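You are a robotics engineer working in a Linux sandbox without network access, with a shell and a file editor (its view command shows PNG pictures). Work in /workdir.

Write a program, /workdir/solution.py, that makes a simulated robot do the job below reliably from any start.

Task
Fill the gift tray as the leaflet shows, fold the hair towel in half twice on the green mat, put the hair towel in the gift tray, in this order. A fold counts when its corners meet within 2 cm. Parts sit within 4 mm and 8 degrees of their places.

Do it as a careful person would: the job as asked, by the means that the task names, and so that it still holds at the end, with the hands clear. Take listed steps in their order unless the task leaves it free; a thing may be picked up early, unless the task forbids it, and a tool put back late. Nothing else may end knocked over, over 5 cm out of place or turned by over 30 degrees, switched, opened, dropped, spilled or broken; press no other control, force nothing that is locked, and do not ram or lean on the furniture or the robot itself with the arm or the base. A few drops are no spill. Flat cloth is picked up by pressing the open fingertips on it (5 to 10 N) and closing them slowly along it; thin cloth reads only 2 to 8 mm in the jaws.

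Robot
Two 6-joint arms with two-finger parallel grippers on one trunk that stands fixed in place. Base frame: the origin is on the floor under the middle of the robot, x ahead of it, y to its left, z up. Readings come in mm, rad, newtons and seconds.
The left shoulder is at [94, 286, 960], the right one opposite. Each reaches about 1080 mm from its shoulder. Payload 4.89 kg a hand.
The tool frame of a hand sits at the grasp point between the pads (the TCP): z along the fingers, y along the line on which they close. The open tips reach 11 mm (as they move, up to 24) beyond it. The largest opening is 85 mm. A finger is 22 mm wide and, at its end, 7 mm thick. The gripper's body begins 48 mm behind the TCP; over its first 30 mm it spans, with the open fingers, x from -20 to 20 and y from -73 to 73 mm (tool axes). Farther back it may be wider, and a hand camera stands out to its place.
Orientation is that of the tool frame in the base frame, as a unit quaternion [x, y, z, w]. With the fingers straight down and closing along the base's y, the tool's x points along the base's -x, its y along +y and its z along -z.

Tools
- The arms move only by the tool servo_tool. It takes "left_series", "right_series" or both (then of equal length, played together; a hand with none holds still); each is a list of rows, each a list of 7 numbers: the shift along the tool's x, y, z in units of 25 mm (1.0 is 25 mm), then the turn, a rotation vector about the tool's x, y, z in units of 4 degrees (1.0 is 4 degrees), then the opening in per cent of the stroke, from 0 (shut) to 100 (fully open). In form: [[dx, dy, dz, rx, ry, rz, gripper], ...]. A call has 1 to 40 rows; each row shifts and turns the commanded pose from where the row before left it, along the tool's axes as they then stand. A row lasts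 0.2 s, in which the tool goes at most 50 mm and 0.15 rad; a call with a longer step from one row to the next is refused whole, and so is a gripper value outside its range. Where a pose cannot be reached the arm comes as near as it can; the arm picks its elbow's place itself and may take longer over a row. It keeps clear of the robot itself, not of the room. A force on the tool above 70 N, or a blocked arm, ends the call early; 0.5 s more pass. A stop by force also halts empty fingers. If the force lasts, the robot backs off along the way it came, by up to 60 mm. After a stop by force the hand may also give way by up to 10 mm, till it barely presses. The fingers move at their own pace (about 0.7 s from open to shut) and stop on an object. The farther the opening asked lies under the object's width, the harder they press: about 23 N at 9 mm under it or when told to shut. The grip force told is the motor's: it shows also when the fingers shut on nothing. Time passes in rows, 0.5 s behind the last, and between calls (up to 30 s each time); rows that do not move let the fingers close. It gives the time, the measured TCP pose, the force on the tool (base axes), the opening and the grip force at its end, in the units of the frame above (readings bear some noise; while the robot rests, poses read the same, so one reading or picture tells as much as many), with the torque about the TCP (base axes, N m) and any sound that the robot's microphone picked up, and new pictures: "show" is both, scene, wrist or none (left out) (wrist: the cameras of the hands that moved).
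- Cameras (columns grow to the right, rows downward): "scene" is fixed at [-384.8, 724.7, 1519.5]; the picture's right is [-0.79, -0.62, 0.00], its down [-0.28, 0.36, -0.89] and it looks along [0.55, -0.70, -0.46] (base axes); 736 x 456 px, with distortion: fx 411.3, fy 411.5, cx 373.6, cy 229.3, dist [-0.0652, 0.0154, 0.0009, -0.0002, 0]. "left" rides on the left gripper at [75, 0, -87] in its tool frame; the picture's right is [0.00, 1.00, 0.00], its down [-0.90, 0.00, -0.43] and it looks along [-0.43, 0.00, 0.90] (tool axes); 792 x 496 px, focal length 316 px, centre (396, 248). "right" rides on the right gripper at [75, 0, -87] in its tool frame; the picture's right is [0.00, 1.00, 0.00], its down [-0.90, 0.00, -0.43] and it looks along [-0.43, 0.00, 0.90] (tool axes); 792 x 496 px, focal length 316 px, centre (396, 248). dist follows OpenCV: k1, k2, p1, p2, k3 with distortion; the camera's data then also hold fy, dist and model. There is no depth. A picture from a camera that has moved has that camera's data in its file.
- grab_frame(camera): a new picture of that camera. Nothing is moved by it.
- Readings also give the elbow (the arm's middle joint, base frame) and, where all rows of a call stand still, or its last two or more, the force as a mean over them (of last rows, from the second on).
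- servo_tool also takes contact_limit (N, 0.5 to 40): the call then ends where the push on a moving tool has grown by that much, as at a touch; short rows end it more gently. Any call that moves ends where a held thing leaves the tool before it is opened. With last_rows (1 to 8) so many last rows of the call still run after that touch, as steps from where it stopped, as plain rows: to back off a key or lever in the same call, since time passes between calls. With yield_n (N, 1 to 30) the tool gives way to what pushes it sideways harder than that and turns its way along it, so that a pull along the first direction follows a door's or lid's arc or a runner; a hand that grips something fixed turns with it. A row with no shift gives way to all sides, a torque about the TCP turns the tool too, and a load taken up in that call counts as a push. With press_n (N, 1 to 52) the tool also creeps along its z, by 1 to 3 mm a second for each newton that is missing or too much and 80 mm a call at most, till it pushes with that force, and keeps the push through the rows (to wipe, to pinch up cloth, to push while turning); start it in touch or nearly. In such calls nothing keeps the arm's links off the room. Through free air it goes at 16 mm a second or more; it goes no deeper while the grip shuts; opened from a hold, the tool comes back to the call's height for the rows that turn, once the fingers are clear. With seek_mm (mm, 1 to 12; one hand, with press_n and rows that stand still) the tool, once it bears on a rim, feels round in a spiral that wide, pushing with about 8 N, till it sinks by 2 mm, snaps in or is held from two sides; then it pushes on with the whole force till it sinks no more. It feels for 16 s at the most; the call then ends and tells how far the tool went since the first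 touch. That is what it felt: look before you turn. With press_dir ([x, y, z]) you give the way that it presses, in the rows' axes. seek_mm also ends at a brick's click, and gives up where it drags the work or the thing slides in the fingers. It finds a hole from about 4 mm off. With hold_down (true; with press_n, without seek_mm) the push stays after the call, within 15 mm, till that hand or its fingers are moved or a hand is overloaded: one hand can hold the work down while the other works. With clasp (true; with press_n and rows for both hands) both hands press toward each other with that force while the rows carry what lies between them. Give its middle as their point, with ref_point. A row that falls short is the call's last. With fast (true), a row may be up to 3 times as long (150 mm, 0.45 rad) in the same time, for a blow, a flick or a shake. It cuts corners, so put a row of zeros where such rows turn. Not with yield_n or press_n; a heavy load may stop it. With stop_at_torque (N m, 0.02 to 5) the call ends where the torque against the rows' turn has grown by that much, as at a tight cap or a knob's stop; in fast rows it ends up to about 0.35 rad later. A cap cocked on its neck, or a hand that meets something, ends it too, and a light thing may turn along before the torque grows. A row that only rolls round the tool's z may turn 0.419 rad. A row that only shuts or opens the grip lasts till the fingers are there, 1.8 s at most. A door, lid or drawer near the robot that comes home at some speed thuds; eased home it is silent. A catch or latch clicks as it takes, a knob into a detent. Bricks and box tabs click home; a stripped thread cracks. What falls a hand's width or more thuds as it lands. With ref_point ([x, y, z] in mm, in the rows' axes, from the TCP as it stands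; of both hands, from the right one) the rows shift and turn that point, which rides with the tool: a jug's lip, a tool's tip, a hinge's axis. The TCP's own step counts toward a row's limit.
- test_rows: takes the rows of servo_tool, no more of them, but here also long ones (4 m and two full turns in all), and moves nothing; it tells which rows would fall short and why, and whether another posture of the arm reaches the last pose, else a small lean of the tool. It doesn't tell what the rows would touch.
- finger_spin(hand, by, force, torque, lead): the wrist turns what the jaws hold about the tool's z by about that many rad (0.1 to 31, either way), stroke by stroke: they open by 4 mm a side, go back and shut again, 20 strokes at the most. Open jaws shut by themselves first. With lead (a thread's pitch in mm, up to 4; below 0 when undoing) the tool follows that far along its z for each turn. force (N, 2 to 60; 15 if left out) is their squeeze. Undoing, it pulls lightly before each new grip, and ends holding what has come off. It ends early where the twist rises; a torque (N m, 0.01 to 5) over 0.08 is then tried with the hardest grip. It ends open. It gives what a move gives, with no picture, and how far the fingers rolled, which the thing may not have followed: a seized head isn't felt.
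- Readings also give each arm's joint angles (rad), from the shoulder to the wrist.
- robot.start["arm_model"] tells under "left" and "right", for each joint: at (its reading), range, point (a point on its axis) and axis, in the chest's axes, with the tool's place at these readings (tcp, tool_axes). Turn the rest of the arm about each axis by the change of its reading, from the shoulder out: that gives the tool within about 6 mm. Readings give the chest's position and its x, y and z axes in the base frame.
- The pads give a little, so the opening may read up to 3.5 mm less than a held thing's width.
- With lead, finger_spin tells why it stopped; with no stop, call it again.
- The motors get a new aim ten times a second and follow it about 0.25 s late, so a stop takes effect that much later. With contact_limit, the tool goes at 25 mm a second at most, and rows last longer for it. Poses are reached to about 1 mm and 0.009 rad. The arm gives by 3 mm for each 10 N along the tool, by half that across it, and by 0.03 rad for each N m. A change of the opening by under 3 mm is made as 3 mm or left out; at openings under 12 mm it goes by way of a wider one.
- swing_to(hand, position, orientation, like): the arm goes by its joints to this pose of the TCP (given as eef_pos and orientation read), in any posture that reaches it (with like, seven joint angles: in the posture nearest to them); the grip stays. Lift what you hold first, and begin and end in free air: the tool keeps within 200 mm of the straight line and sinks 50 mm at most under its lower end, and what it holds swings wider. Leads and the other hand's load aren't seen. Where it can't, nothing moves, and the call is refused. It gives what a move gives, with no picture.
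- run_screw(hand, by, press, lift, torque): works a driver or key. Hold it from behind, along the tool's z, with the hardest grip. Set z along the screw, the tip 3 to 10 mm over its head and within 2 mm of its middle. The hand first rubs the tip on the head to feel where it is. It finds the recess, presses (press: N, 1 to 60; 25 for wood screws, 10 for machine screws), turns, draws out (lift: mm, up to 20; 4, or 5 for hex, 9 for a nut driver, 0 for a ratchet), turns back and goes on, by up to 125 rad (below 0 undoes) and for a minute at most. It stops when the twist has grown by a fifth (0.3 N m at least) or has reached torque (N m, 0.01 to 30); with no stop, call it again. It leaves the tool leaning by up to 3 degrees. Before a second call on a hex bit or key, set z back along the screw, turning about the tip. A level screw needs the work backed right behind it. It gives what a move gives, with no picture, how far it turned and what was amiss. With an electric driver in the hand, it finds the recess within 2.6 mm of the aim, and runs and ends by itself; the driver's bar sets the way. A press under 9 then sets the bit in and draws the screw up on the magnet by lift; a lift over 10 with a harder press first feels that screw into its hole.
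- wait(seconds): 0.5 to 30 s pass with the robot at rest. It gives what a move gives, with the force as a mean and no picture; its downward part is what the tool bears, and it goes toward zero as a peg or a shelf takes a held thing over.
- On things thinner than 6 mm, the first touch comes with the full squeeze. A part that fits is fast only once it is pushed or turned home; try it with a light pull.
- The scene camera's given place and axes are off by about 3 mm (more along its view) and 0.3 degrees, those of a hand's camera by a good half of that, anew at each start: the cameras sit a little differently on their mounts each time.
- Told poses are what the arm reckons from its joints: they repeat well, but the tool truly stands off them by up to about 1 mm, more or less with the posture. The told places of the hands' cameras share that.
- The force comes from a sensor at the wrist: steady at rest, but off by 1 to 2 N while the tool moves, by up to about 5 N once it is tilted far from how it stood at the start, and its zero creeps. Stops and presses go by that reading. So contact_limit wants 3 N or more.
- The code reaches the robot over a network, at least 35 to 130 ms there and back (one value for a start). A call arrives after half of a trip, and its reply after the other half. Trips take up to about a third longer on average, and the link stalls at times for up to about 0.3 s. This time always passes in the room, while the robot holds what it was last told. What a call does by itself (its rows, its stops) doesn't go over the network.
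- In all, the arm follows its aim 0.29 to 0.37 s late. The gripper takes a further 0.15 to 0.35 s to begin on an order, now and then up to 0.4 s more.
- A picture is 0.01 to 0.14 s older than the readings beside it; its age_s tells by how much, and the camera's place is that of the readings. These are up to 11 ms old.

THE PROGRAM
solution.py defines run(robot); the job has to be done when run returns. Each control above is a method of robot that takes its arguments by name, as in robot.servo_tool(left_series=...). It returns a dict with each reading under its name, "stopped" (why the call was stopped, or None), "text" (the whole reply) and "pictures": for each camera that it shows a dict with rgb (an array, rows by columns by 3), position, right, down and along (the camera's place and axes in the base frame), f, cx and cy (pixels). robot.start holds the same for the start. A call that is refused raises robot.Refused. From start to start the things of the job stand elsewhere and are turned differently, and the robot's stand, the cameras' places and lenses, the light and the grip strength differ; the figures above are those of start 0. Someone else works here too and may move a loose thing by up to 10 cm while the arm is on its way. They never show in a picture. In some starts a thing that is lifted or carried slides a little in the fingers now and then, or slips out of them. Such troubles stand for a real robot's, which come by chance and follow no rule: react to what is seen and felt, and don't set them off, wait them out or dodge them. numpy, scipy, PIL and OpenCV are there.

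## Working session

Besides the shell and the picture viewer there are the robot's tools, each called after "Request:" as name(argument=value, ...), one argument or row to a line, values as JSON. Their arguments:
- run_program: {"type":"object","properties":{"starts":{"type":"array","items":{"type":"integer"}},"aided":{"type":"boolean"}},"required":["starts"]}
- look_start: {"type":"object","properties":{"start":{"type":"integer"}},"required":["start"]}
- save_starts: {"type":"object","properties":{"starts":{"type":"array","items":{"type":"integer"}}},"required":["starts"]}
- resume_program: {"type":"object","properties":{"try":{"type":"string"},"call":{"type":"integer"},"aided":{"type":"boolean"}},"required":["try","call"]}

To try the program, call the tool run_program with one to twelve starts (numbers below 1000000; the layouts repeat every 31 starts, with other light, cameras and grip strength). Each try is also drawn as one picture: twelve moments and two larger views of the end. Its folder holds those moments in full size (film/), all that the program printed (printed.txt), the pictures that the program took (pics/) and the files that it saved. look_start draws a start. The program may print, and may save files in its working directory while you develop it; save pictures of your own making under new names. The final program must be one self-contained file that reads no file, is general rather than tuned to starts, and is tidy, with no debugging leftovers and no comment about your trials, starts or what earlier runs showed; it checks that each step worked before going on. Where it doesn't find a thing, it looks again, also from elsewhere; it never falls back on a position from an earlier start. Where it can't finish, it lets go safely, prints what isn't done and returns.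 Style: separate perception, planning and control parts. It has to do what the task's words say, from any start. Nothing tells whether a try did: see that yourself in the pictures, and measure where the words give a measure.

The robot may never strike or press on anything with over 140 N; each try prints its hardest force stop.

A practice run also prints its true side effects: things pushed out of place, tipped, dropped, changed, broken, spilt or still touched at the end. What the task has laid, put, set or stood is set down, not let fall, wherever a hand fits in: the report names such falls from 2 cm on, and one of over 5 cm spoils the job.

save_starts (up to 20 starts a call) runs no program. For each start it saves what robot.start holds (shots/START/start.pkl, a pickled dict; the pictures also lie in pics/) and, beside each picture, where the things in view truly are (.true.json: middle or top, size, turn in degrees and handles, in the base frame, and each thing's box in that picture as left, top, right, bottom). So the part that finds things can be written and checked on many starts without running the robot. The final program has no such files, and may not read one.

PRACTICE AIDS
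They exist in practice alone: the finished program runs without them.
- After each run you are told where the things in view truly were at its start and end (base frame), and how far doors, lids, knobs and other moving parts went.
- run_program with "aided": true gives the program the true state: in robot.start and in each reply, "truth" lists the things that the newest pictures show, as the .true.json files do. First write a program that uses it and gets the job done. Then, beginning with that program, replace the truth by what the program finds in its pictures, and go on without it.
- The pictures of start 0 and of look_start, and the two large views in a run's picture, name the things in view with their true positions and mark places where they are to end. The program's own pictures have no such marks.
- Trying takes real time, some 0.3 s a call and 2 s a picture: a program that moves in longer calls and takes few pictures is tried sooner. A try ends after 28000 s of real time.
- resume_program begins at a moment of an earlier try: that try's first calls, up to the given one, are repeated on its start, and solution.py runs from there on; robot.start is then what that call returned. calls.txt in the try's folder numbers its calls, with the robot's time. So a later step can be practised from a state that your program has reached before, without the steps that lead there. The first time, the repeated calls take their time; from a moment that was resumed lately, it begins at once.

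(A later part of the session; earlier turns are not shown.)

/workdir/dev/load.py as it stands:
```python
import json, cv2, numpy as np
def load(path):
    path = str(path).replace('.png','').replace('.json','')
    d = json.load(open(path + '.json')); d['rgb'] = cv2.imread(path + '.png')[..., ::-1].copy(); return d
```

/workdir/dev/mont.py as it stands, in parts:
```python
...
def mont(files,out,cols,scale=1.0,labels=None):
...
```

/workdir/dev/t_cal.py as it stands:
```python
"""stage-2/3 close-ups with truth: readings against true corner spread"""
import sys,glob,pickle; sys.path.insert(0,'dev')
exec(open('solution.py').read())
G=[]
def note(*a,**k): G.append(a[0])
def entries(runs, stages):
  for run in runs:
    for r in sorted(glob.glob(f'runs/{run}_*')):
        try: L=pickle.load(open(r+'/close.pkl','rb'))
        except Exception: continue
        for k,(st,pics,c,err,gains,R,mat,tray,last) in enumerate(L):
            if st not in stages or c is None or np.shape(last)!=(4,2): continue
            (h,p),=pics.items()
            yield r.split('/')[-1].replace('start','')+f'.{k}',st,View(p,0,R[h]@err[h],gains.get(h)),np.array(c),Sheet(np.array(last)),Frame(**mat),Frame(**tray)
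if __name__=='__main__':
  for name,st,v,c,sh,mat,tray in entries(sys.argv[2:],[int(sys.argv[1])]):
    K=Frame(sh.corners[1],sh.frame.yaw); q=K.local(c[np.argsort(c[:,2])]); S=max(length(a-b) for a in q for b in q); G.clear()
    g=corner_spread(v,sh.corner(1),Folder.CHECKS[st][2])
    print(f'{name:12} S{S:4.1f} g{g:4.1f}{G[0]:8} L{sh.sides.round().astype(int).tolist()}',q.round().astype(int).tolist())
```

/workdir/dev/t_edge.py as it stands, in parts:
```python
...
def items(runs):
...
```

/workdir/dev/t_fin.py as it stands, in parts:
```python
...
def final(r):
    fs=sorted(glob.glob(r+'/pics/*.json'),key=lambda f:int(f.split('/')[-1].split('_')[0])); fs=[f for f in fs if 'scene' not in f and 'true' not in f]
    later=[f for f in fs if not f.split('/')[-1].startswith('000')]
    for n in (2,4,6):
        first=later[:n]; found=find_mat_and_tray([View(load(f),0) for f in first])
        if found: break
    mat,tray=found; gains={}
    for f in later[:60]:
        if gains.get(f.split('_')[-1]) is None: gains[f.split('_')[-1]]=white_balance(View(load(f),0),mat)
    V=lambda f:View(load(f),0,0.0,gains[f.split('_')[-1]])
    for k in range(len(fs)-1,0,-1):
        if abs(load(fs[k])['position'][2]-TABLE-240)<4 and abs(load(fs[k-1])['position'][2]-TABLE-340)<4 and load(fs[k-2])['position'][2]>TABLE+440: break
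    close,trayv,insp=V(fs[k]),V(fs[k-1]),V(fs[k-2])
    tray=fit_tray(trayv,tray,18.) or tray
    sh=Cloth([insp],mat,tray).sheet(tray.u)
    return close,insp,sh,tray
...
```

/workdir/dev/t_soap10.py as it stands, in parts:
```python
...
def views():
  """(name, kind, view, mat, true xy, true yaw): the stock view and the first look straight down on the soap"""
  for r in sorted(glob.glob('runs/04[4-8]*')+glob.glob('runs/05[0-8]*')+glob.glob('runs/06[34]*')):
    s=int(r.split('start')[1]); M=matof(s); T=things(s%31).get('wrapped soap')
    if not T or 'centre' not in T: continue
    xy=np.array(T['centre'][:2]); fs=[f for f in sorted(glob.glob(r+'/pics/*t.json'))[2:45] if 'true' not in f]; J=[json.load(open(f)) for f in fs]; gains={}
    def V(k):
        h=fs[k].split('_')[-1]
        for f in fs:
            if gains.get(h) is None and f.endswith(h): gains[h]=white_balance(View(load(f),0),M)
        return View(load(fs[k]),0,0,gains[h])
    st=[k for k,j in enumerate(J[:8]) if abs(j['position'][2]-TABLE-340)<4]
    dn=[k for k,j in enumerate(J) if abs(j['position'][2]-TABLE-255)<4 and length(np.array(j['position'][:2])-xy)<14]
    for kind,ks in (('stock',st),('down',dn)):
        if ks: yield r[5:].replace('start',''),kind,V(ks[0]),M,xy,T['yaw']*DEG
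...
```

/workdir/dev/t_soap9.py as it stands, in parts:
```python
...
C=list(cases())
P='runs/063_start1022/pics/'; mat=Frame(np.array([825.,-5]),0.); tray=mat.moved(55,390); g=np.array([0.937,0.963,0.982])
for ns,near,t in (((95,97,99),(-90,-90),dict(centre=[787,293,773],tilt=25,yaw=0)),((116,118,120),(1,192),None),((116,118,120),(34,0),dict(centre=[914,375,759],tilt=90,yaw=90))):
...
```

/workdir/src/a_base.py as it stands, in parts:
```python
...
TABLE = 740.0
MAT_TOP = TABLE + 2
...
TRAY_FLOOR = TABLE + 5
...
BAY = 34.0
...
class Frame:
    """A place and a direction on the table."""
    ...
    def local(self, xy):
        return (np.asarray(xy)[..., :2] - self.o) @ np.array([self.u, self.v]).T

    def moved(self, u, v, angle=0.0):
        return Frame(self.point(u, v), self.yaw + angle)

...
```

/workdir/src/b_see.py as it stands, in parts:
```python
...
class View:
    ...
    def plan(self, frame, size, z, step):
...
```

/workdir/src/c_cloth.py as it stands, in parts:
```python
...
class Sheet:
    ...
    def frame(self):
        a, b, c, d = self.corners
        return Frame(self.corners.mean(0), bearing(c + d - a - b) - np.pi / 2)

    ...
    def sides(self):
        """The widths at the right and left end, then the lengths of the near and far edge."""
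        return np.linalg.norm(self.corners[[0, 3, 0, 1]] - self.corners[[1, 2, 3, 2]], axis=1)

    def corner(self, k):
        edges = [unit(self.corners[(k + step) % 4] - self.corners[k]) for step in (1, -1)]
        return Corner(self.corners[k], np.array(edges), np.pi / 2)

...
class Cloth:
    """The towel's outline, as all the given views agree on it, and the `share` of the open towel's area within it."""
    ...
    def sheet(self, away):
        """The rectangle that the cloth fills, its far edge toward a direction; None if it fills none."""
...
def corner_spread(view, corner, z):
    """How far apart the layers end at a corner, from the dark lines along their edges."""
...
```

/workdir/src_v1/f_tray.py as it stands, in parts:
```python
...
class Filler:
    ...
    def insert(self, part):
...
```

Request:
run_program(
  starts=[1018,1019,1022,1105],
  aided=true,
)

```text
start 1018: the program ran to its end; ended at 1506 s after 524 calls; force stops 0; side effects: none; picture: runs/066_start1018/film.png
truly, at the start (base frame, mm): mini shampoo middle [706.0, 497.0, 782.0], turned 98.0 degrees; mini conditioner middle [673.0, 441.0, 782.0], turned 179.0 degrees; mini shower gel middle [709.0, 376.0, 782.0], turned 44.0 degrees; wrapped soap middle [687.0, 274.0, 760.0], turned -74.0 degrees; hair towel middle [846.0, -87.0, 764.0], its own corners [[841.0, -95.0, 745.0], [960.0, -169.0, 746.0], [936.0, 8.0, 745.0], [718.0, 41.0, 747.0]], 33% lying open; green mat top [825.0, -5.0, 742.0], turned -90.0 degrees; gift tray top [914.0, 385.0, 745.0], turned 180.0 degrees; gift tray middle [880.0, 385.0, 757.0], turned 180.0 degrees
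truly, at the end (base frame, mm): mini shampoo middle [783.0, 482.0, 787.0], turned 98.0 degrees; mini conditioner middle [783.0, 424.0, 787.0], turned 179.0 degrees; mini shower gel middle [783.0, 366.0, 787.0], turned 44.0 degrees; wrapped soap middle [783.0, 295.0, 765.0], turned 0.0 degrees; hair towel middle [757.0, -9.0, 749.0], its own corners [[822.0, -217.0, 750.0], [808.0, -212.0, 745.0], [814.0, 202.0, 745.0], [814.0, 193.0, 755.0]], 51% lying open; green mat top [825.0, -5.0, 742.0], turned -90.0 degrees; gift tray top [914.0, 384.0, 745.0], turned 180.0 degrees; red mailer left inner wall middle [783.0, -411.0, 741.0], turned to -0.0 degrees (shut 90.0, open 0.0); red mailer left front ear middle [706.0, -478.0, 741.0], turned to -0.0 degrees (shut 90.0, open 0.0); red mailer left outer wall middle [783.0, -470.0, 741.0], turned to -0.0 degrees (shut 90.0, open 0.0); gift tray middle [880.0, 384.0, 757.0], turned 180.0 degrees; red mailer left back ear middle [859.0, -478.0, 741.0], turned to 0.0 degrees (shut 90.0, open 0.0); red mailer front wall middle [705.0, -585.0, 741.0], turned to 0.0 degrees (shut 90.0, open 0.0); red mailer middle [783.0, -585.0, 741.0], turned -90.0 degrees; red mailer left lid wing middle [938.0, -489.0, 741.0], turned to 0.0 degrees (shut 90.0, open 0.0)
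truly, parts that move: red mailer left front ear turns from 90 (shut) to 0 (open) degrees: -0 at the start, -0 to -0 on the way, -0 at the end; red mailer front wall turns from 90 (shut) to 0 (open) degrees: 0 at the start, 0 to 0 on the way, 0 at the end; red mailer left inner wall turns from 90 (shut) to 0 (open) degrees: -0 at the start, -0 to -0 on the way, -0 at the end; red mailer left outer wall turns from 90 (shut) to 0 (open) degrees: -0 at the start, -0 to -0 on the way, -0 at the end; red mailer left back ear turns from 90 (shut) to 0 (open) degrees: 0 at the start, 0 to 0 on the way, 0 at the end; red mailer left wall top turns from 90 (shut) to 0 (open) degrees: -0 at the start, -0 to -0 on the way, -0 at the end; red mailer left lid wing turns from 90 (shut) to 0 (open) degrees: 0 at the start, 0 to 0 on the way, 0 at the end; red mailer lid turns from 90 (shut) to 0 (open) degrees: -0 at the start, -0 to -0 on the way, -0 at the end
0, 4.3];t504 a0.59  
  MISS l 0.0 [];  MISS r 0.0 [4.0];nip  open+1 [(1,31),(2,38)] [4.0, 4.3];  half 169 [3.6, 3.6];t573 a0.48  
  open-1 [(0,22),(2,35)] [7.9, 3.6];  half 191 [4.0, 3.2];t617 a0.59  
  open+1 [(0,13),(3,23)] [6.5, 4.3];  half 166 [4.3, 4.0];t662 a0.98 (4,17,702,-1356) [278,264,412,392] [[-2,-2],[-4,-3],[4,-5],[1,3]]
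 F1 [-97.  -2.] 77.4  f1 [4.0, 4.0];t710 a0.52 (6,11,483,-934) [144,141,419,423] [[-12,8],[-5,2],[-4,-2],[-2,-5]]
 e0,0,3#4 e0,0,-1#5Folded once: the towel's edges are 0 mm apart at its corners.
  f2 ['l', 0, 0, 28, 0, 130] [9.7]; w0.0/56 w0.0/55 w0.0/52 w0.0/44 w0.7/37 w1.7/19 pulled 26t770 a0.28 (6,4,-586,0) [149,145,205,226] S18 [[-17,21],[-9,15],[-7,6],[-9,19]]
 e0,12,1#6Folded twice: the towel's edges are 12 mm apart at its corners.
 tow l0,10,35,1.1  spine l [8.3];t806 a0.27 (11,7,-436,0) [160,143,206,202] S17 [[-21,-3],[-18,-10],[-15,-19],[-15,-2]]
  MISS l 0.0 [];  MISS l 0.0 [];Trying again: the fingers did not get hold of the towel
t850 a0.28 (13,12,-420,0) [159,142,209,209] S19 [[-20,5],[-17,-2],[-15,-11],[-12,9]]
  MISS l 1.4 [1.4];  fetch [6.5];t899 a0.32 (19,42,0,-96) 
  open-1 [(3,19),(0,70)] [7.6, 7.6];  half 68 [6.8, 6.8];t953 a0.30 (13,39,0,-743) 
  MISS r 0.0 [5.8];  MISS r 2.5 [5.8, 2.5];nip  open+1 [(2,20),(1,57)] [5.8, 3.6];  half 115 [4.3, 3.2];t1027 a0.49  
  open+1 [(3,11),(0,25)] [10.1, 3.6];  half 170 [9.7, 3.2];t1069 a0.44  
  MISS l 0.0 [];nip  open-1 [(1,32),(0,42)] [7.9, 7.9];  half 78 [2.9, 4.0];t1138 a0.35 (12,15,-116,0) [190,161,184,277] S204 [[-105,170],[-198,66],[-94,202],[-44,4]]
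  open+1 [(1,31),(2,69)] [4.0, 11.9];  half 109 [4.3, 11.5];t1182 a0.37  
nip  open+1 [(3,126),(2,32)] [3.6, 3.6];  half 76 [3.2, 3.2];t1226 a0.43  
  open+1 [(2,32),(0,138)] [4.3, 10.4];  half 148 [4.0, 9.4];t1271 a0.41 (13,51,-46,-1) 
 STOP step:1843>open_out:1936>take:1891>pinch:1494 stopped in row 8 (right hand): the held thing left the tool; the comma {'l': ([913, 119, 774], [0.0, -1.0, 4.0]), 'r': ([798, -172, 774], [-1.0, 0.0, 3.0])}
  MISS r 5.0 [3.2, 5.0];nip  open-1 [(2,14),(0,24)] [3.2, 4.0];  half 174 [3.2, 4.0];t1321 a0.52  
  open+1 [(3,31),(0,13)] [4.0, 7.9];  half 173 [4.0, 4.3];t1364 a0.93  
  open-1 [(2,33),(1,20)] [4.3, 4.3];  half 168 [4.0, 3.6];t1409 a0.96 (9,12,-590,1738) [247,283,396,411] [[16,6],[-2,-8],[0,-2],[8,1]]
  open+1 [(3,34),(0,34)] [6.5, 6.1];  half 167 [4.0, 4.3];t1460 a1.00 (3,10,-690,1861) [273,279,418,399] [[-3,1],[0,3],[-4,0],[1,1]]
 F1 [-73.  -1.] 79.7  f1 [4.7, 4.7];TIME UP

start 1019: the program ran to its end; ended at 360 s after 160 calls; force stops 0; side effects: none; picture: runs/066_start1019/film.png
truly, at the start (base frame, mm): mini shampoo middle [649.0, 377.0, 782.0], turned -126.0 degrees; mini conditioner middle [650.0, 318.0, 782.0], turned 177.0 degrees; mini shower gel middle [635.0, 217.0, 782.0], turned -80.0 degrees; wrapped soap middle [632.0, 141.0, 760.0], turned -168.0 degrees; hair towel middle [780.0, -262.0, 764.0], its own corners [[773.0, -268.0, 746.0], [893.0, -351.0, 746.0], [853.0, -134.0, 745.0], [658.0, -138.0, 745.0]], 34% lying open; green mat top [775.0, -155.0, 742.0], turned -90.0 degrees; gift tray top [864.0, 235.0, 745.0], turned 180.0 degrees; gift tray middle [830.0, 235.0, 757.0], turned 180.0 degrees
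truly, at the end (base frame, mm): mini shampoo middle [734.0, 333.0, 787.0], turned -124.0 degrees; mini conditioner middle [735.0, 275.0, 787.0], turned 177.0 degrees; mini shower gel middle [735.0, 216.0, 787.0], turned -79.0 degrees; wrapped soap middle [735.0, 145.0, 765.0], turned -180.0 degrees; hair towel middle [866.0, 252.0, 756.0], its own corners [[930.0, 159.0, 748.0], [934.0, 153.0, 754.0], [933.0, 151.0, 759.0], [935.0, 164.0, 765.0]], 26% lying open; green mat top [775.0, -155.0, 742.0], turned -90.0 degrees; gift tray top [866.0, 235.0, 745.0], turned -180.0 degrees; red mailer left front ear middle [656.0, -628.0, 741.0], turned to -0.0 degrees (shut 90.0, open 0.0); red mailer left inner wall middle [733.0, -561.0, 741.0], turned to -0.0 degrees (shut 90.0, open 0.0)
truly, parts that move: red mailer left front ear turns from 90 (shut) to 0 (open) degrees: -0 at the start, -0 to -0 on the way, -0 at the end; red mailer left inner wall turns from 90 (shut) to 0 (open) degrees: -0 at the start, -0 to -0 on the way, -0 at the end; red mailer left wall top turns from 90 (shut) to 0 (open) degrees: -0 at the start, -0 to -0 on the way, -0 at the end; red mailer left outer wall turns from 90 (shut) to 0 (open) degrees: -0 at the start, -0 to -0 on the way, -0 at the end; red mailer left back ear turns from 90 (shut) to 0 (open) degrees: 0 at the start, 0 to 0 on the way, 0 at the end; red mailer left lid wing turns from 90 (shut) to 0 (open) degrees: 0 at the start, 0 to 0 on the way, 0 at the end; red mailer lid turns from 90 (shut) to 0 (open) degrees: -0 at the start, -0 to -0 on the way, -0 at the end; red mailer back wall turns from 90 (shut) to 0 (open) degrees: -0 at the start, -0 to -0 on the way, -0 at the end
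 sham [0.8, -0.1] cond [0.9, 0.2] show [0.8, -0.1] soap [2.4, 1.1]t120 a0.35  
  open+1 [(3,30),(1,40)] [6.4, 8.0];  half 194 [4.8, 8.0];t179 a0.68  
  open-1 [(3,29),(0,33)] [4.0, 4.4];  half 167 [4.0, 4.0];t221 a1.00 (6,10,-584,1717) [273,275,402,419] [[3,-3],[-1,0],[-2,-2],[0,1]]
 F1 [ 32. -26.] 43.6  f1 [5.2, 5.2];t265 a0.52 (4,15,-311,827) [144,139,417,426] [[-12,8],[-5,3],[-8,-1],[-5,-6]]
 e0,0,3#0 e6,0,-0#1Folded once: the towel's edges are 6 mm apart at its corners.
  f2 ['r', 0, 0, 0, 0, 130] [8.8]; w1.4/64 pulled 6t303 a0.28 (10,6,408,0) [143,146,209,218] S11 [[-12,11],[-5,6],[-10,3],[-6,13]]
 e0,7,3#2Folded twice: the towel's edges are 7 mm apart at its corners.
 tow l0,0,35,1.1  spine l [8.4];t340 a0.26 (7,10,258,0) [140,129,204,218] S13 [[-10,8],[-6,2],[-7,0],[-5,13]]
 e0,10,0#3In the tray: the towel's edges are 10 mm apart at its corners.
Done.

start 1022: the program ran to its end; ended at 444 s after 199 calls; force stops 0; side effects: none; picture: runs/066_start1022/film.png
truly, at the start (base frame, mm): mini shampoo middle [688.0, 510.0, 782.0], turned 57.0 degrees; mini conditioner middle [675.0, 330.0, 782.0], turned -175.0 degrees; mini shower gel middle [696.0, 400.0, 782.0], turned -72.0 degrees; wrapped soap middle [703.0, 275.0, 760.0], turned 88.0 degrees; hair towel middle [801.0, -122.0, 763.0], its own corners [[795.0, -133.0, 745.0], [921.0, -217.0, 749.0], [865.0, -8.0, 745.0], [679.0, -7.0, 745.0]], 33% lying open; green mat top [825.0, -5.0, 742.0], turned -90.0 degrees; gift tray top [914.0, 385.0, 745.0], turned 180.0 degrees
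truly, at the end (base frame, mm): mini shampoo middle [786.0, 483.0, 787.0], turned 58.0 degrees; mini conditioner middle [786.0, 425.0, 787.0], turned -174.0 degrees; mini shower gel middle [785.0, 368.0, 787.0], turned -78.0 degrees; wrapped soap middle [786.0, 296.0, 765.0], turned 0.0 degrees; hair towel middle [915.0, 402.0, 756.0], its own corners [[980.0, 317.0, 748.0], [984.0, 301.0, 751.0], [988.0, 304.0, 756.0], [985.0, 306.0, 763.0]], 26% lying open; green mat top [825.0, -5.0, 742.0], turned -90.0 degrees; gift tray top [917.0, 385.0, 745.0], turned 180.0 degrees; red mailer left front ear middle [706.0, -478.0, 741.0], turned to -0.0 degrees (shut 90.0, open 0.0); red mailer front wall middle [705.0, -585.0, 741.0], turned to 0.0 degrees (shut 90.0, open 0.0)
truly, parts that move: red mailer left front ear turns from 90 (shut) to 0 (open) degrees: -0 at the start, -0 to -0 on the way, -0 at the end; red mailer front wall turns from 90 (shut) to 0 (open) degrees: 0 at the start, 0 to 0 on the way, 0 at the end; red mailer left inner wall turns from 90 (shut) to 0 (open) degrees: -0 at the start, -0 to -0 on the way, -0 at the end; red mailer left outer wall turns from 90 (shut) to 0 (open) degrees: -0 at the start, -0 to -0 on the way, -0 at the end; red mailer left back ear turns from 90 (shut) to 0 (open) degrees: 0 at the start, 0 to 0 on the way, 0 at the end; red mailer left wall top turns from 90 (shut) to 0 (open) degrees: -0 at the start, -0 to -0 on the way, -0 at the end; red mailer left lid wing turns from 90 (shut) to 0 (open) degrees: 0 at the start, 0 to 0 on the way, 0 at the end; red mailer back wall turns from 90 (shut) to 0 (open) degrees: -0 at the start, -0 to -0 on the way, -0 at the end
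 sham [1.8, -0.5] cond [1.2, 0.2] STOP persist:1572>put_in:1644>set_down:1690>move:1405 stopped in row 6 (left hand): the held thing left the tool; the comman {'l': ([741, 383, 864], [-0.0, 1.0, -0.0]), 'r': ([480, -460, 1080], [0.0, -0.0, -0.0])}
Trying again: stopped in row 6 (left hand): the held thing left the tool; the commanded pose is now the measured one
 0 [-187.0, 15.0] near 2 ([1, 0, 0], 0)
 show [1.3, 0.9] soap [1.1, 1.3]t162 a0.34  
  open-1 [(3,31),(1,30)] [4.7, 4.7];  half 193 [4.7, 2.7];t208 a0.58  
  open+1 [(2,30),(1,32)] [4.3, 7.0];  half 162 [3.9, 6.6];t253 a0.87  
  open-1 [(3,33),(0,32)] [4.3, 6.2];  half 167 [4.3, 4.3];t297 a0.98 (4,11,-617,1783) [268,271,391,415] [[-3,1],[1,-2],[-2,0],[-1,1]]
 F1 [-91.   3.] 76.9  f1 [3.9, 3.9];t349 a0.52 (8,9,-306,636) [141,139,422,425] [[-9,14],[-2,0],[-8,0],[-3,-12]]
 e0,0,1#0 e8,0,-0#1Folded once: the towel's edges are 8 mm apart at its corners.
  f2 ['l', 0, 0, 22, 0, 130] [9.0]; w1.0/64 pulled 7t387 a0.28 (10,8,675,0) [143,146,211,220] S15 [[-11,15],[-3,3],[-4,3],[-6,9]]
 e0,6,2#2Folded twice: the towel's edges are 6 mm apart at its corners.
 tow l0,10,35,1.1  spine l [8.6];t424 a0.28 (10,7,696,0) [154,139,214,215] S16 [[-18,17],[-15,1],[-11,3],[-14,6]]
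 e0,0,4#3In the tray: the towel's edges are 0 mm apart at its corners.
Done.

start 1105: the program ran to its end; ended at 1505 s after 511 calls; force stops 0; side effects: none; picture: runs/066_start1105/film.png
truly, at the start (base frame, mm): mini shampoo middle [406.0, -67.0, 782.0], turned 59.0 degrees; mini conditioner middle [504.0, -160.0, 782.0], turned -127.0 degrees; mini shower gel middle [465.0, -96.0, 782.0], turned -148.0 degrees; wrapped soap middle [433.0, -138.0, 760.0], turned 39.0 degrees; hair towel middle [829.0, -282.0, 761.0], its own corners [[833.0, -297.0, 745.0], [980.0, -239.0, 747.0], [751.0, -161.0, 745.0], [660.0, -291.0, 745.0]], 36% lying open; green mat top [799.0, -269.0, 742.0], turned -45.0 degrees; gift tray top [586.0, 70.0, 745.0], turned -135.0 degrees; gift tray middle [562.0, 46.0, 757.0], turned -135.0 degrees; gift leaflet middle [944.0, 92.0, 873.0], turned -49.0 degrees
truly, at the end (base frame, mm): mini shower gel middle [506.0, -37.0, 787.0], turned -147.0 degrees; wrapped soap middle [557.0, -87.0, 765.0], turned 44.0 degrees; hair towel middle [804.0, -267.0, 748.0], its own corners [[981.0, -381.0, 745.0], [992.0, -382.0, 751.0], [711.0, -76.0, 753.0], [702.0, -72.0, 745.0]], 51% lying open; green mat top [799.0, -269.0, 742.0], turned -45.0 degrees; gift tray top [586.0, 70.0, 745.0], turned -135.0 degrees; red mailer left inner wall middle [1057.0, -585.0, 741.0], turned to -0.0 degrees (shut 90.0, open 0.0); gift tray middle [562.0, 46.0, 757.0], turned -135.0 degrees; red mailer left front ear middle [1050.0, -687.0, 741.0], turned to -0.0 degrees (shut 90.0, open 0.0); red mailer left outer wall middle [1098.0, -627.0, 741.0], turned to -0.0 degrees (shut 90.0, open 0.0); red mailer left back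 ear middle [1158.0, -578.0, 741.0], turned to 0.0 degrees (shut 90.0, open 0.0); red mailer left lid wing middle [1221.0, -531.0, 741.0], turned to 0.0 degrees (shut 90.0, open 0.0); red mailer front wall middle [1125.0, -763.0, 741.0], turned to 0.0 degrees (shut 90.0, open 0.0); red mailer middle [1180.0, -708.0, 741.0], turned -45.0 degrees; red mailer back wall middle [1235.0, -653.0, 741.0], turned to -0.0 degrees (shut 90.0, open 0.0)
truly, parts that move: red mailer left inner wall turns from 90 (shut) to 0 (open) degrees: -0 at the start, -0 to -0 on the way, -0 at the end; red mailer left wall top turns from 90 (shut) to 0 (open) degrees: -0 at the start, -0 to -0 on the way, -0 at the end; red mailer left back ear turns from 90 (shut) to 0 (open) degrees: 0 at the start, 0 to 0 on the way, 0 at the end; red mailer left lid wing turns from 90 (shut) to 0 (open) degrees: 0 at the start, 0 to 0 on the way, 0 at the end; red mailer left outer wall turns from 90 (shut) to 0 (open) degrees: -0 at the start, -0 to -0 on the way, -0 at the end; red mailer left front ear turns from 90 (shut) to 0 (open) degrees: -0 at the start, -0 to -0 on the way, -0 at the end; red mailer lid turns from 90 (shut) to 0 (open) degrees: -0 at the start, -0 to -0 on the way, -0 at the end; red mailer back wall turns from 90 (shut) to 0 (open) degrees: -0 at the start, -0 to -0 on the way, -0 at the end
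the comma {'l': ([482, 461, 1078], [-0.0, 0.0, -0.0]), 'r': ([606, 0, 854], [-1.0, 0.0, -1.0])}
Trying again: stopped in row 5 (right hand): the held thing left the tool; the commanded pose is now the measured one
t512 a0.27 (14,9,182,0) [142,138,209,243] S19 [[-13,14],[-2,11],[-8,-5],[-10,10]]
  MISS r 0.0 [];  fetch [10.5];t559 a0.21 (19,31,-64,2) 
  slide r [ -8. 196.] 0 [];t572 a0.20 (13,29,0,43) 
  slide r [ 2. -6.] 30 [];t596 a0.21 (16,30,0,46) 
  slide r [-8.  5.] 30 [];t620 a0.21 (15,31,0,-47) 
  slide r [-7. -2.] 30 [];t643 a0.21 (15,30,-39,13) 
  slide r [13.  7.] 30 [];t667 a0.22 (15,30,-49,10) 
  slide r [-6.  3.] 30 [];t691 a0.21 (15,30,39,1) 
  slide r [ 1. -9.] 30 [];t715 a0.21 (15,31,0,-32) 
  slide r [ 5. 10.] 30 [];t738 a0.21 (16,31,0,-29) 
  slide r [-10.  -3.] 30 [];t763 a0.21 (15,29,0,29) 
  slide r [ 8. -1.] 30 [];t786 a0.21 (13,30,0,18) 
  fetch [3.5];t812 a0.43 (14,35,-75,0) 
  MISS r 1.0 [3.8, 1.0];  open+1 [(3,87),(1,33)] [3.8, 7.7];  half 118 [3.8, 7.3];t868 a0.57  
  open+1 [(3,118),(1,31)] [8.0, 5.2];  half 172 [8.0, 3.8];t918 a0.39  
  MISS l 0.0 [];  MISS l 1.8 [1.8];  MISS r 0.0 [7.7];  MISS r 0.0 [7.3]; STOP step:1843>open_out:1936>take:1891>pinch:1494 stopped in row 9 (right hand): the held thing left the tool; the comma {'l': ([754, -143, 775], [-1.0, -0.0, 4.0]), 'r': ([1003, -301, 772], [-0.0, 1.0, 2.0])}
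  MISS r 3.8 [5.9, 3.8];nip  open-1 [(3,32),(1,41)] [3.1, 3.5];  half 174 [2.8, 3.5];t1032 a0.39  
  open+1 [(3,34),(2,71)] [5.2, 9.4];  half 107 [4.5, 7.7];t1074 a0.62  
  open+1 [(0,90),(2,69)] [8.0, 8.0];  half 148 [8.0, 7.7];t1117 a0.35  
  MISS r 0.7 [8.8, 0.7];  MISS r 0.0 [8.4];  MISS r 0.0 [8.4];nip  open-1 [(0,61),(1,31)] [8.4, 3.8];  half 116 [8.0, 3.5];t1216 a0.74  
  open-1 [(3,37),(1,32)] [4.9, 5.2];  half 192 [4.5, 5.2];t1264 a0.60  
 STOP step:1843>open_out:1936>take:1891>pinch:1494 stopped in row 8 (left hand): the held thing left the tool; the comman {'l': ([611, -195, 772], [0.0, -0.0, 2.0]), 'r': ([927, -261, 771], [0.0, 1.0, 2.0])}
  MISS l 4.9 [4.9];nip  open+1 [(3,34),(0,34)] [3.8, 6.3];  half 168 [3.8, 6.6];t1323 a0.44  
  open-1 [(3,32),(1,23)] [4.5, 6.3];  half 193 [4.5, 3.8];t1371 a0.56  
  open+1 [(2,35),(1,21)] [6.6, 4.5];  half 167 [5.2, 4.5];t1420 a0.95 (6,17,-543,1378) [244,280,407,389] [[1,-8],[-6,9],[-2,1],[3,-2]]
  open-1 [(3,31),(0,29)] [3.8, 5.9];  half 166 [3.8, 3.5];t1467 a0.99 (5,10,-617,1737) [272,275,402,416] [[0,2],[2,-1],[-1,0],[4,2]]
 F1 [-6. -1.] 57.5  f1 [4.9, 3.5];TIME UP
```

```bash
cd /workdir; sed -i 's/and load(fs\[k-2\])\[.position.\]\[2\]>TABLE+440: break/and load(fs[k-2])["position"][2]>TABLE+440: break/' dev/t_fin.py; python3 - <<'E'
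import sys; sys.path.insert(0,'dev'); sys.argv=['x']
from t_fin import *
r='runs/063_start1022'
fs=sorted(glob.glob(r+'/pics/*t.json'),key=lambda f:int(f.split('/')[-1].split('_')[0]))
import json
H=[round(json.load(open(f))['position'][2]-TABLE) for f in fs]
ks=[k for k in range(2,len(fs)) if abs(H[k]-240)<4]
print([(fs[k].split('/')[-1][:-5],H[k-3:k+1]) for k in ks])
try:
    v,insp,sh,tray=final(r); print(sh)
except Exception as e: print(repr(e))
E
head -c 1500 runs/066_start1018/printed.txt; echo; head -c 1300 runs/066_start1105/printed.txt
```

```text
[('426_right', [449, 449, 448, 238]), ('428_left', [449, 448, 238, 240]), ('445_right', [140, 140, 449, 240]), ('557_right', [450, 450, 449, 238]), ('559_left', [450, 449, 238, 238]), ('590_right', [140, 140, 449, 239]), ('609_left', [340, 451, 339, 239])]
None
 sham [1.1, -0.1] cond [0.9, -0.8] show [0.8, -0.2] soap [0.8, -0.6]t129 a0.35 (33,45,-27,-48) 
  open+1 [(3,32),(1,38)] [6.5, 8.3];  half 182 [4.3, 7.9];t187 a0.71  
  open-1 [(3,31),(0,34)] [4.0, 4.3];  half 166 [4.0, 4.0];t226 a0.99 (6,15,-678,1448) [272,266,402,414] [[-2,-3],[-4,-1],[-1,-1],[1,-3]]
 F1 [-87.  -1.] 76.3  f1 [4.0, 4.0];t281 a0.52 (4,18,-369,684) [143,137,414,422] [[-11,5],[-5,3],[-7,-2],[-3,-8]]
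 e0,0,2#0 e6,0,-4#1Folded once: the towel's edges are 6 mm apart at its corners.
  f2 ['l', 0, 0, 28, 0, 130] [9.4]; w0.0/64 w0.1/64 w0.8/64 pulled 16t326 a0.28 (11,8,525,0) [141,144,211,222] S15 [[-10,17],[-4,16],[-9,2],[-9,15]]
 e0,9,2#2Folded twice: the towel's edges are 9 mm apart at its corners.
 tow l0,10,35,1.1  spine l [8.3];t363 a0.28 (8,7,433,0) [149,140,208,226] S17 [[-13,20],[-10,12],[-11,5],[-11,22]]
 e0,13,4#3In the tray: the towel's edges are 13 mm apart at its corners.
 REJECT  fetch [4.7];t403 a0.28 (21,22,248,-47) [117,149,233,224] S162 [[-42,78],[-62,239],[-54,156],[10,232]]
  open+1 [(0,33),(3,61)] [6.5, 6.5];  half 96 [6.8, 4.7];t456 a0.54  
  open-1 [(0,30),(2,32)] [4.3, 4.3];  half 192 [4.0, 4.3];t504 a0.59  
  MISS l 0.0 [];  MISS r 0.0 [4.0];nip  open+1 [(1,31),(2,38)] [4.0, 4.3];  half 169 [3.6, 3.6];t573 a0.48  
  open-1 [(0,22),(2,35)] [7.9, 3.6];  half 191 [4.0, 3.2];t617 a0.59  
  open+1 [(0,13),(3,23)] [6.5, 4.3];  half 166 [4.3, 4.0];t662 a0.98 (4,17,702,-1356) [278,264,412,392] [[-2,-2],[-4,-3],[4,-5],[1,3]]
 F1 [-97.  -2.] 77.4  f1 
 STOCK sham None STOCK soap None STOCK soap None sham [-1.3, -0.1] cond [0.1, -0.1] show [-1.1, -0.1] STOCK soap None soap [0.8, -1.1]t157 a0.36  
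  open+1 [(3,28),(1,36)] [4.5, 4.5];  half 192 [3.5, 3.5];t212 a0.54  
  open-1 [(3,38),(0,32)] [8.0, 4.5];  half 161 [7.7, 3.8];t256 a0.76  
  open+1 [(2,28),(1,28)] [7.3, 8.4];  half 166 [6.6, 7.3];t303 a0.88 (4,11,-508,1495) [235,246,417,409] [[1,-1],[-32,3],[-22,-4],[-1,-2]]
  open-1 [(3,32),(0,32)] [3.8, 5.9];  half 168 [3.8, 3.1];t350 a0.98 (10,16,-561,1721) [260,270,406,411] [[0,3],[-25,18],[1,0],[4,-1]]
 F1 [-11.   2.] 58.1  f1 [3.8, 3.8];t387 a0.52 (6,8,-319,780) [141,138,420,421] [[-13,10],[-3,3],[-6,-2],[-3,-4]]
 e0,0,3#0 e0,0,-1#1Folded once: the towel's edges are 0 mm apart at its corners.
  f2 ['r', 0, 0, 12, 0, 130] [8.4]; w0.0/64 w0.0/64 w0.0/64 w0.8/64 pulled 18t434 a0.28 (9,8,433,0) [141,146,213,223] S22 [[-9,25],[1,19],[-5,3],[-8,17]]
 e0,12,2#2Folded twice: the towel's edges are 12 mm apart at its corners.
 tow l0,0,35,1.1  spine l [8.8];t477 a0.27 (11,10,388,0) [146,141,212,224] S20 [[-16,16],[-5,13],[-11,-3],[-11,14]]
 e0,14,0#3In the tray: the towel's edges are 14 mm apart at its corners.
 REJECT  fetch [4.9]; STOP step:1840>fetch:2056>put_down:2060>move:1405 stopped in row 5 (right hand): the held thing left the
```

```bash
cd /workdir && rm -f view/a.png; python3 - <<'E'
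import sys; sys.path.insert(0,'dev'); sys.argv=['x']
from t_fin import *
r='runs/063_start1022'
v,insp,sh,tray=final(r); mat=tray.moved(-55,-390)
print(tray, insp.eye)
T=Frame(np.array([880.,385]),0.)
P=[w.plan(T.moved(BAY,0),(230,300),TRAY_FLOOR+16,0.5) for w in (insp,v)]
mont([np.clip(p.rgb,0,255).astype(np.uint8)[::-1,::-1,::-1].copy() for p in P],'view/a.png',2,1)
C=Cloth([insp],T.moved(-55,-390),T); s=C.sheet(T.u); print(C.share,getattr(C,'dbg',0),s and s.sides)
E
```

```text
Frame(o=array([883.0762354 , 385.99906963]), yaw=np.float64(-0.0017453292519943528)) [ 784.2  388.2 1190.6]
0.2433081591070163 (9, 26, 370, 0) None
```

View /workdir/view/a.png

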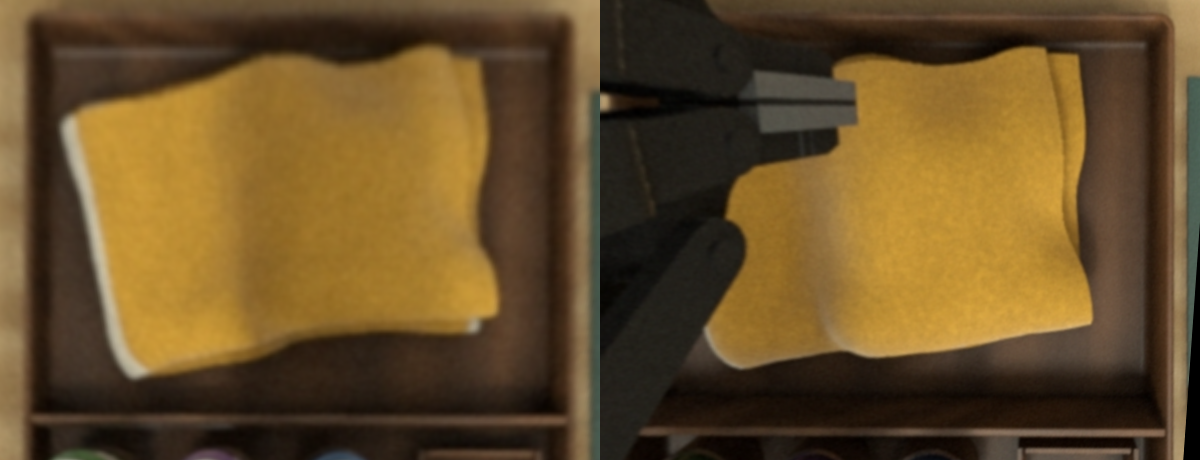

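```bash
cd /workdir; python3 dev/t_cal.py 2 053 056 057 066 | sed 's/, /,/g' | sort -k2,2 | tail -42
```

```text
056_913.8    S13.5 g10.0 e0,10,-2 L[149,145,210,216] [[-17,8],[-9,3],[-7,-1],[-5,12]]
053_789.2    S13.6 g10.3 e7,8,2  L[144,146,209,218] [[-7,4],[-4,17],[-6,8],[-14,13]]
053_789.3    S13.6 g 6.0 e6,0,3  L[144,146,209,218] [[-7,4],[-4,17],[-6,8],[-14,13]]
056_904.2    S13.9 g 9.5 e0,10,4 L[147,146,209,217] [[-13,10],[-6,4],[-11,3],[-7,16]]
057_978.2    S13.9 g 6.0 e0,6,4  L[141,144,211,219] [[-12,12],[-1,5],[1,7],[-2,15]]
057_931.6    S14.0 g 7.5 e0,8,4  L[146,147,207,217] [[-15,9],[-5,-1],[-4,5],[-7,13]]
053_813.4    S14.3 g 9.0 e0,9,2  L[142,145,210,220] [[-13,17],[-3,12],[-6,4],[-5,16]]
053_813.5    S14.3 g 6.5 e0,6,2  L[142,145,210,220] [[-13,17],[-3,12],[-6,4],[-5,16]]
057_979.2    S14.3 g 9.5 e0,10,6 L[150,142,210,221] [[-15,16],[-11,5],[-6,7],[-5,18]]
053_825.2    S14.6 g13.0 e0,13,2 L[145,145,210,226] [[-12,19],[-5,7],[-7,5],[-8,19]]
053_825.3    S14.6 g10.5 e0,10,2 L[145,145,210,226] [[-12,19],[-5,7],[-7,5],[-8,19]]
056_903.2    S14.8 g 5.5 e0,6,4  L[142,146,209,216] [[-5,15],[-1,4],[-12,2],[-9,11]]
053_809.2    S15.0 g10.0 e0,10,5 L[146,141,213,223] [[-14,20],[-8,12],[-7,8],[-5,23]]
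053_809.3    S15.0 g 8.0 e0,8,6  L[146,141,213,223] [[-14,20],[-8,12],[-7,8],[-5,23]]
053_811.2    S15.0 g 7.0 e0,7,2  L[143,145,210,220] [[-11,14],[-5,6],[-1,2],[-5,12]]
053_811.3    S15.0 g 4.5 e0,4,4  L[143,145,210,220] [[-11,14],[-5,6],[-1,2],[-5,12]]
053_829.2    S15.0 g13.5 e0,14,4 L[144,146,206,225] [[-12,14],[-5,7],[-7,5],[-8,20]]
053_829.3    S15.0 g11.5 e0,12,4 L[144,146,206,225] [[-12,14],[-5,7],[-7,5],[-8,20]]
057_964.2    S15.0 g 9.0 e0,9,5  L[148,144,211,225] [[-16,17],[-8,9],[-4,8],[-6,17]]
057_933.8    S15.1 g13.9 e7,12,2 L[144,144,211,211] [[-10,10],[-8,-1],[-2,9],[-11,14]]
056_913.2    S15.3 g13.0 e0,13,4 L[146,144,212,225] [[-12,18],[-5,12],[-4,5],[-4,20]]
056_927.2    S15.3 g 8.5 e0,8,2  L[143,145,209,218] [[-17,14],[-9,5],[-9,2],[-9,11]]
053_819.2    S15.5 g12.5 e0,12,4 L[143,144,208,223] [[-13,21],[-6,16],[-8,6],[-7,21]]
053_819.3    S15.5 g11.0 e0,11,2 L[143,144,208,223] [[-13,21],[-6,16],[-8,6],[-7,21]]
057_985.2    S15.6 g 7.0 e0,7,6  L[144,146,209,223] [[-17,17],[-5,6],[-4,10],[-7,18]]
056_835.2    S15.8 g 8.5 e0,8,0  L[151,145,208,219] [[-17,15],[-9,7],[-7,3],[-9,12]]
056_908.2    S16.1 g 8.5 e0,8,4  L[144,145,209,222] [[-13,21],[-4,12],[-11,5],[-7,18]]
057_979.6    S16.2 g10.0 e0,10,3 L[142,144,211,218] [[0,13],[-7,1],[-3,8],[-2,17]]
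057_936.6    S16.5 g10.5 e0,10,2 L[143,145,199,225] [[-2,15],[-13,22],[-9,6],[-12,19]]
057_948.6    S17.0 g 8.0 e0,8,4  L[141,143,210,217] [[-5,14],[-4,0],[-1,9],[-6,17]]
057_940.2    S17.3 g12.0 e0,12,2 L[146,144,210,224] [[-13,23],[-2,16],[-11,6],[-10,21]]
057_931.2    S19.1 g12.0 e0,12,4 L[148,143,210,222] [[-18,20],[-8,10],[-5,6],[-6,19]]
057_954.2    S19.4 g12.5 e0,12,2 L[139,143,211,219] [[-10,14],[2,9],[-2,5],[2,24]]
056_911.5    S21.4 g 9.0 e0,9,-3 L[148,147,211,212] [[-21,12],[-10,7],[-6,-4],[-6,8]]
056_907.2    S21.5 g13.5 e0,14,1 L[150,148,211,227] [[-16,23],[-12,18],[-6,4],[-10,17]]
053_823.4    S23.1 g14.0 e0,14,4 L[147,144,211,229] [[-13,29],[-6,23],[-6,7],[-7,23]]
053_823.5    S23.1 g12.0 e0,12,4 L[147,144,211,229] [[-13,29],[-6,23],[-6,7],[-7,23]]
066_1019.2   S10.8 g 7.0 e0,7,3  L[143,146,209,218] [[-12,11],[-5,6],[-10,3],[-6,13]]
066_1022.2   S14.8 g 5.5 e0,6,2  L[143,146,211,220] [[-11,15],[-3,3],[-4,3],[-6,9]]
066_1018.2   S15.0 g 9.0 e0,9,2  L[141,144,211,222] [[-10,17],[-4,16],[-9,2],[-9,15]]
066_1018.6   S18.4 g12.5 e0,12,1 L[149,145,205,226] [[-17,21],[-9,15],[-7,6],[-9,19]]
066_1105.2   S22.2 g11.5 e0,12,2 L[141,146,213,223] [[-9,25],[1,19],[-5,3],[-8,17]]
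```

```bash
cd /workdir; cat > dev/t_sig.py <<'E'
import sys,re; sys.path.insert(0,'dev')
from t_cal import *
rows=collections.defaultdict(list)
for name,st,v,c,sh,mat,tray in entries(sys.argv[1:],[1]): rows[name.split('.')[0]].append((v,c,sh))
out=[]
for run,L in rows.items():
    txt=open('runs/'+run.replace('_','_start')+'/printed.txt').read(); f1=re.findall(r'f1 \[(.*?)\];t\d+ [^\n]*\n e',txt)
    for k in range(0,len(L)-1,2):
        (v1,c,sh),(v2,_,_)=L[k:k+2]; q=sh.frame.local(c); R=np.flatnonzero(q[:,1]<0); Lf=np.flatnonzero(q[:,1]>0)
        if len(R)!=2: continue
        R=R[np.argsort(c[R,2])]; Lf=Lf[np.argsort(c[Lf,2])]; G.clear()
        corner_spread(v1,sh.corner(1),MAT_TOP+9); corner_spread(v2,sh.corner(2),MAT_TOP+9)
        out.append((-(q[R[1],1]-q[R[0],1]+q[Lf[1],1]-q[Lf[0],1])/2,f"{run} l{int(run[4:])%31:<2} s{q[R[0],1]-q[R[1],1]:.0f},{q[Lf[0],1]-q[Lf[1],1]:.0f} {G[0]}{G[1]} L{sh.sides[2]:.0f},{sh.sides[3]:.0f}{'h'*int(sh.hem_left)} {f1[k//2] if k//2<len(f1) else ''}"))
for s,t in sorted(out): print(t.replace(', ',','))
E
python3 dev/t_sig.py 056 057 066 | paste - -
```

```text
056_911 l12 s4,-7  e0,0,4 e8,0,-2 L417,426 4.0,3.6	057_933 l3  s8,-5  e0,0,2 e10,0,-0 L418,429 4.8,6.5
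056_913 l14 s4,3  e0,0,4 e6,0,1 L420,427 6.6,4.5	066_1018 l26 s2,6  e0,0,2 e6,0,-4 L414,422 4.0,4.0
066_1018 l26 s6,3  e0,0,3 e0,0,-1 L419,423 4.0,4.0	057_947 l17 s3,6  e0,0,3 e7,0,3 L419,427 4.1,4.4
066_1019 l27 s5,5  e0,0,3 e6,0,-0 L417,426 5.2,5.2	056_911 l12 s4,6  e0,0,2 e6,0,0 L419,421 6.1,6.1
056_913 l14 s5,5  e0,0,3 e8,0,0 L419,427 3.8,5.6	066_1105 l20 s8,3  e0,0,3 e0,0,-1 L420,421 3.8,3.8
056_904 l5  s6,6  e0,0,5 e6,0,0 L421,424 4.0,4.0	056_919 l20 s5,7  e0,0,2 e6,0,-2 L417,426 4.0,5.5
057_936 l6  s8,5  e0,0,4 e6,0,-2 L417,424 3.8,3.8	056_904 l5  s7,6  e0,0,5 e6,0,-1 L420,428 4.0,4.0
056_913 l14 s6,7  e0,0,4 e6,0,-0 L418,427 6.3,3.8	056_907 l8  s6,7  e0,0,3 e6,0,-1 L414,430 6.5,6.8
056_906 l7  s5,9  e0,0,2 e6,0,1 L420,426 5.9,5.1	057_954 l24 s5,9  e0,0,-1 e7,0,1 L418,423 3.6,5.5
057_940 l10 s8,7  e0,0,1 e6,0,2 L422,424 4.1,4.1	057_978 l17 s8,8  e0,0,2 e8,0,-2 L416,427 4.0,5.3
056_835 l29 s8,9  e0,0,2 e7,0,-1 L418,425 7.2,4.1	057_931 l1  s10,7  e0,0,2 e7,0,0 L421,424 4.4,4.4
057_936 l6  s8,10  e0,0,1 e8,0,-0 L418,425 3.8,3.8	057_932 l2  s9,9  e0,0,3 e8,0,2 L421,426 5.9,4.3
056_908 l9  s9,9  e0,0,3 e8,0,0 L419,426 4.4,4.0	057_964 l3  s9,10  e0,0,2 e10,0,0 L424,433 3.9,6.0
057_931 l1  s10,9  e0,0,2 e8,0,0 L424,425 4.4,4.4	056_927 l28 s11,9  e0,0,4 e8,0,1 L422,426 5.5,5.2
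056_902 l3  s9,11  e0,0,-0 e9,0,-2 L414,425 5.7,5.3	056_916 l17 s9,11  e0,0,1 e9,0,2 L421,428 4.0,5.6
057_979 l18 s11,9  e0,0,2 e9,0,1 L420,427 5.6,5.9	057_985 l24 s12,10  e0,0,4 e10,0,0 L421,434 5.9,4.3
056_903 l4  s13,9  e0,0,2 e8,0,0 L423,420 4.4,4.4	057_933 l3  s11,12  e0,0,0 e10,0,0 L421,428 4.0,4.4
056_916 l17 s11,14  e0,0,2 e12,0,-1 L419,431 3.6,5.3	066_1022 l30 s14,12  e0,0,1 e8,0,-0 L422,425 3.9,3.9
057_979 l18 s11,15  e0,0,1 e12,0,1 L419,428 6.6,6.3	057_948 l18 s12,15  e0,0,2 e14,0,0 L416,430 6.3,6.3
057_948 l18 s13,16  e0,0,2 e14,0,2 L419,430 6.3,6.3	057_933 l3  s14,15  e0,0,2 e14,0,2 L423,429 6.8,6.8
057_948 l18 s15,16  e0,0,2 e12,0,2 L419,423 6.9,4.3	
```

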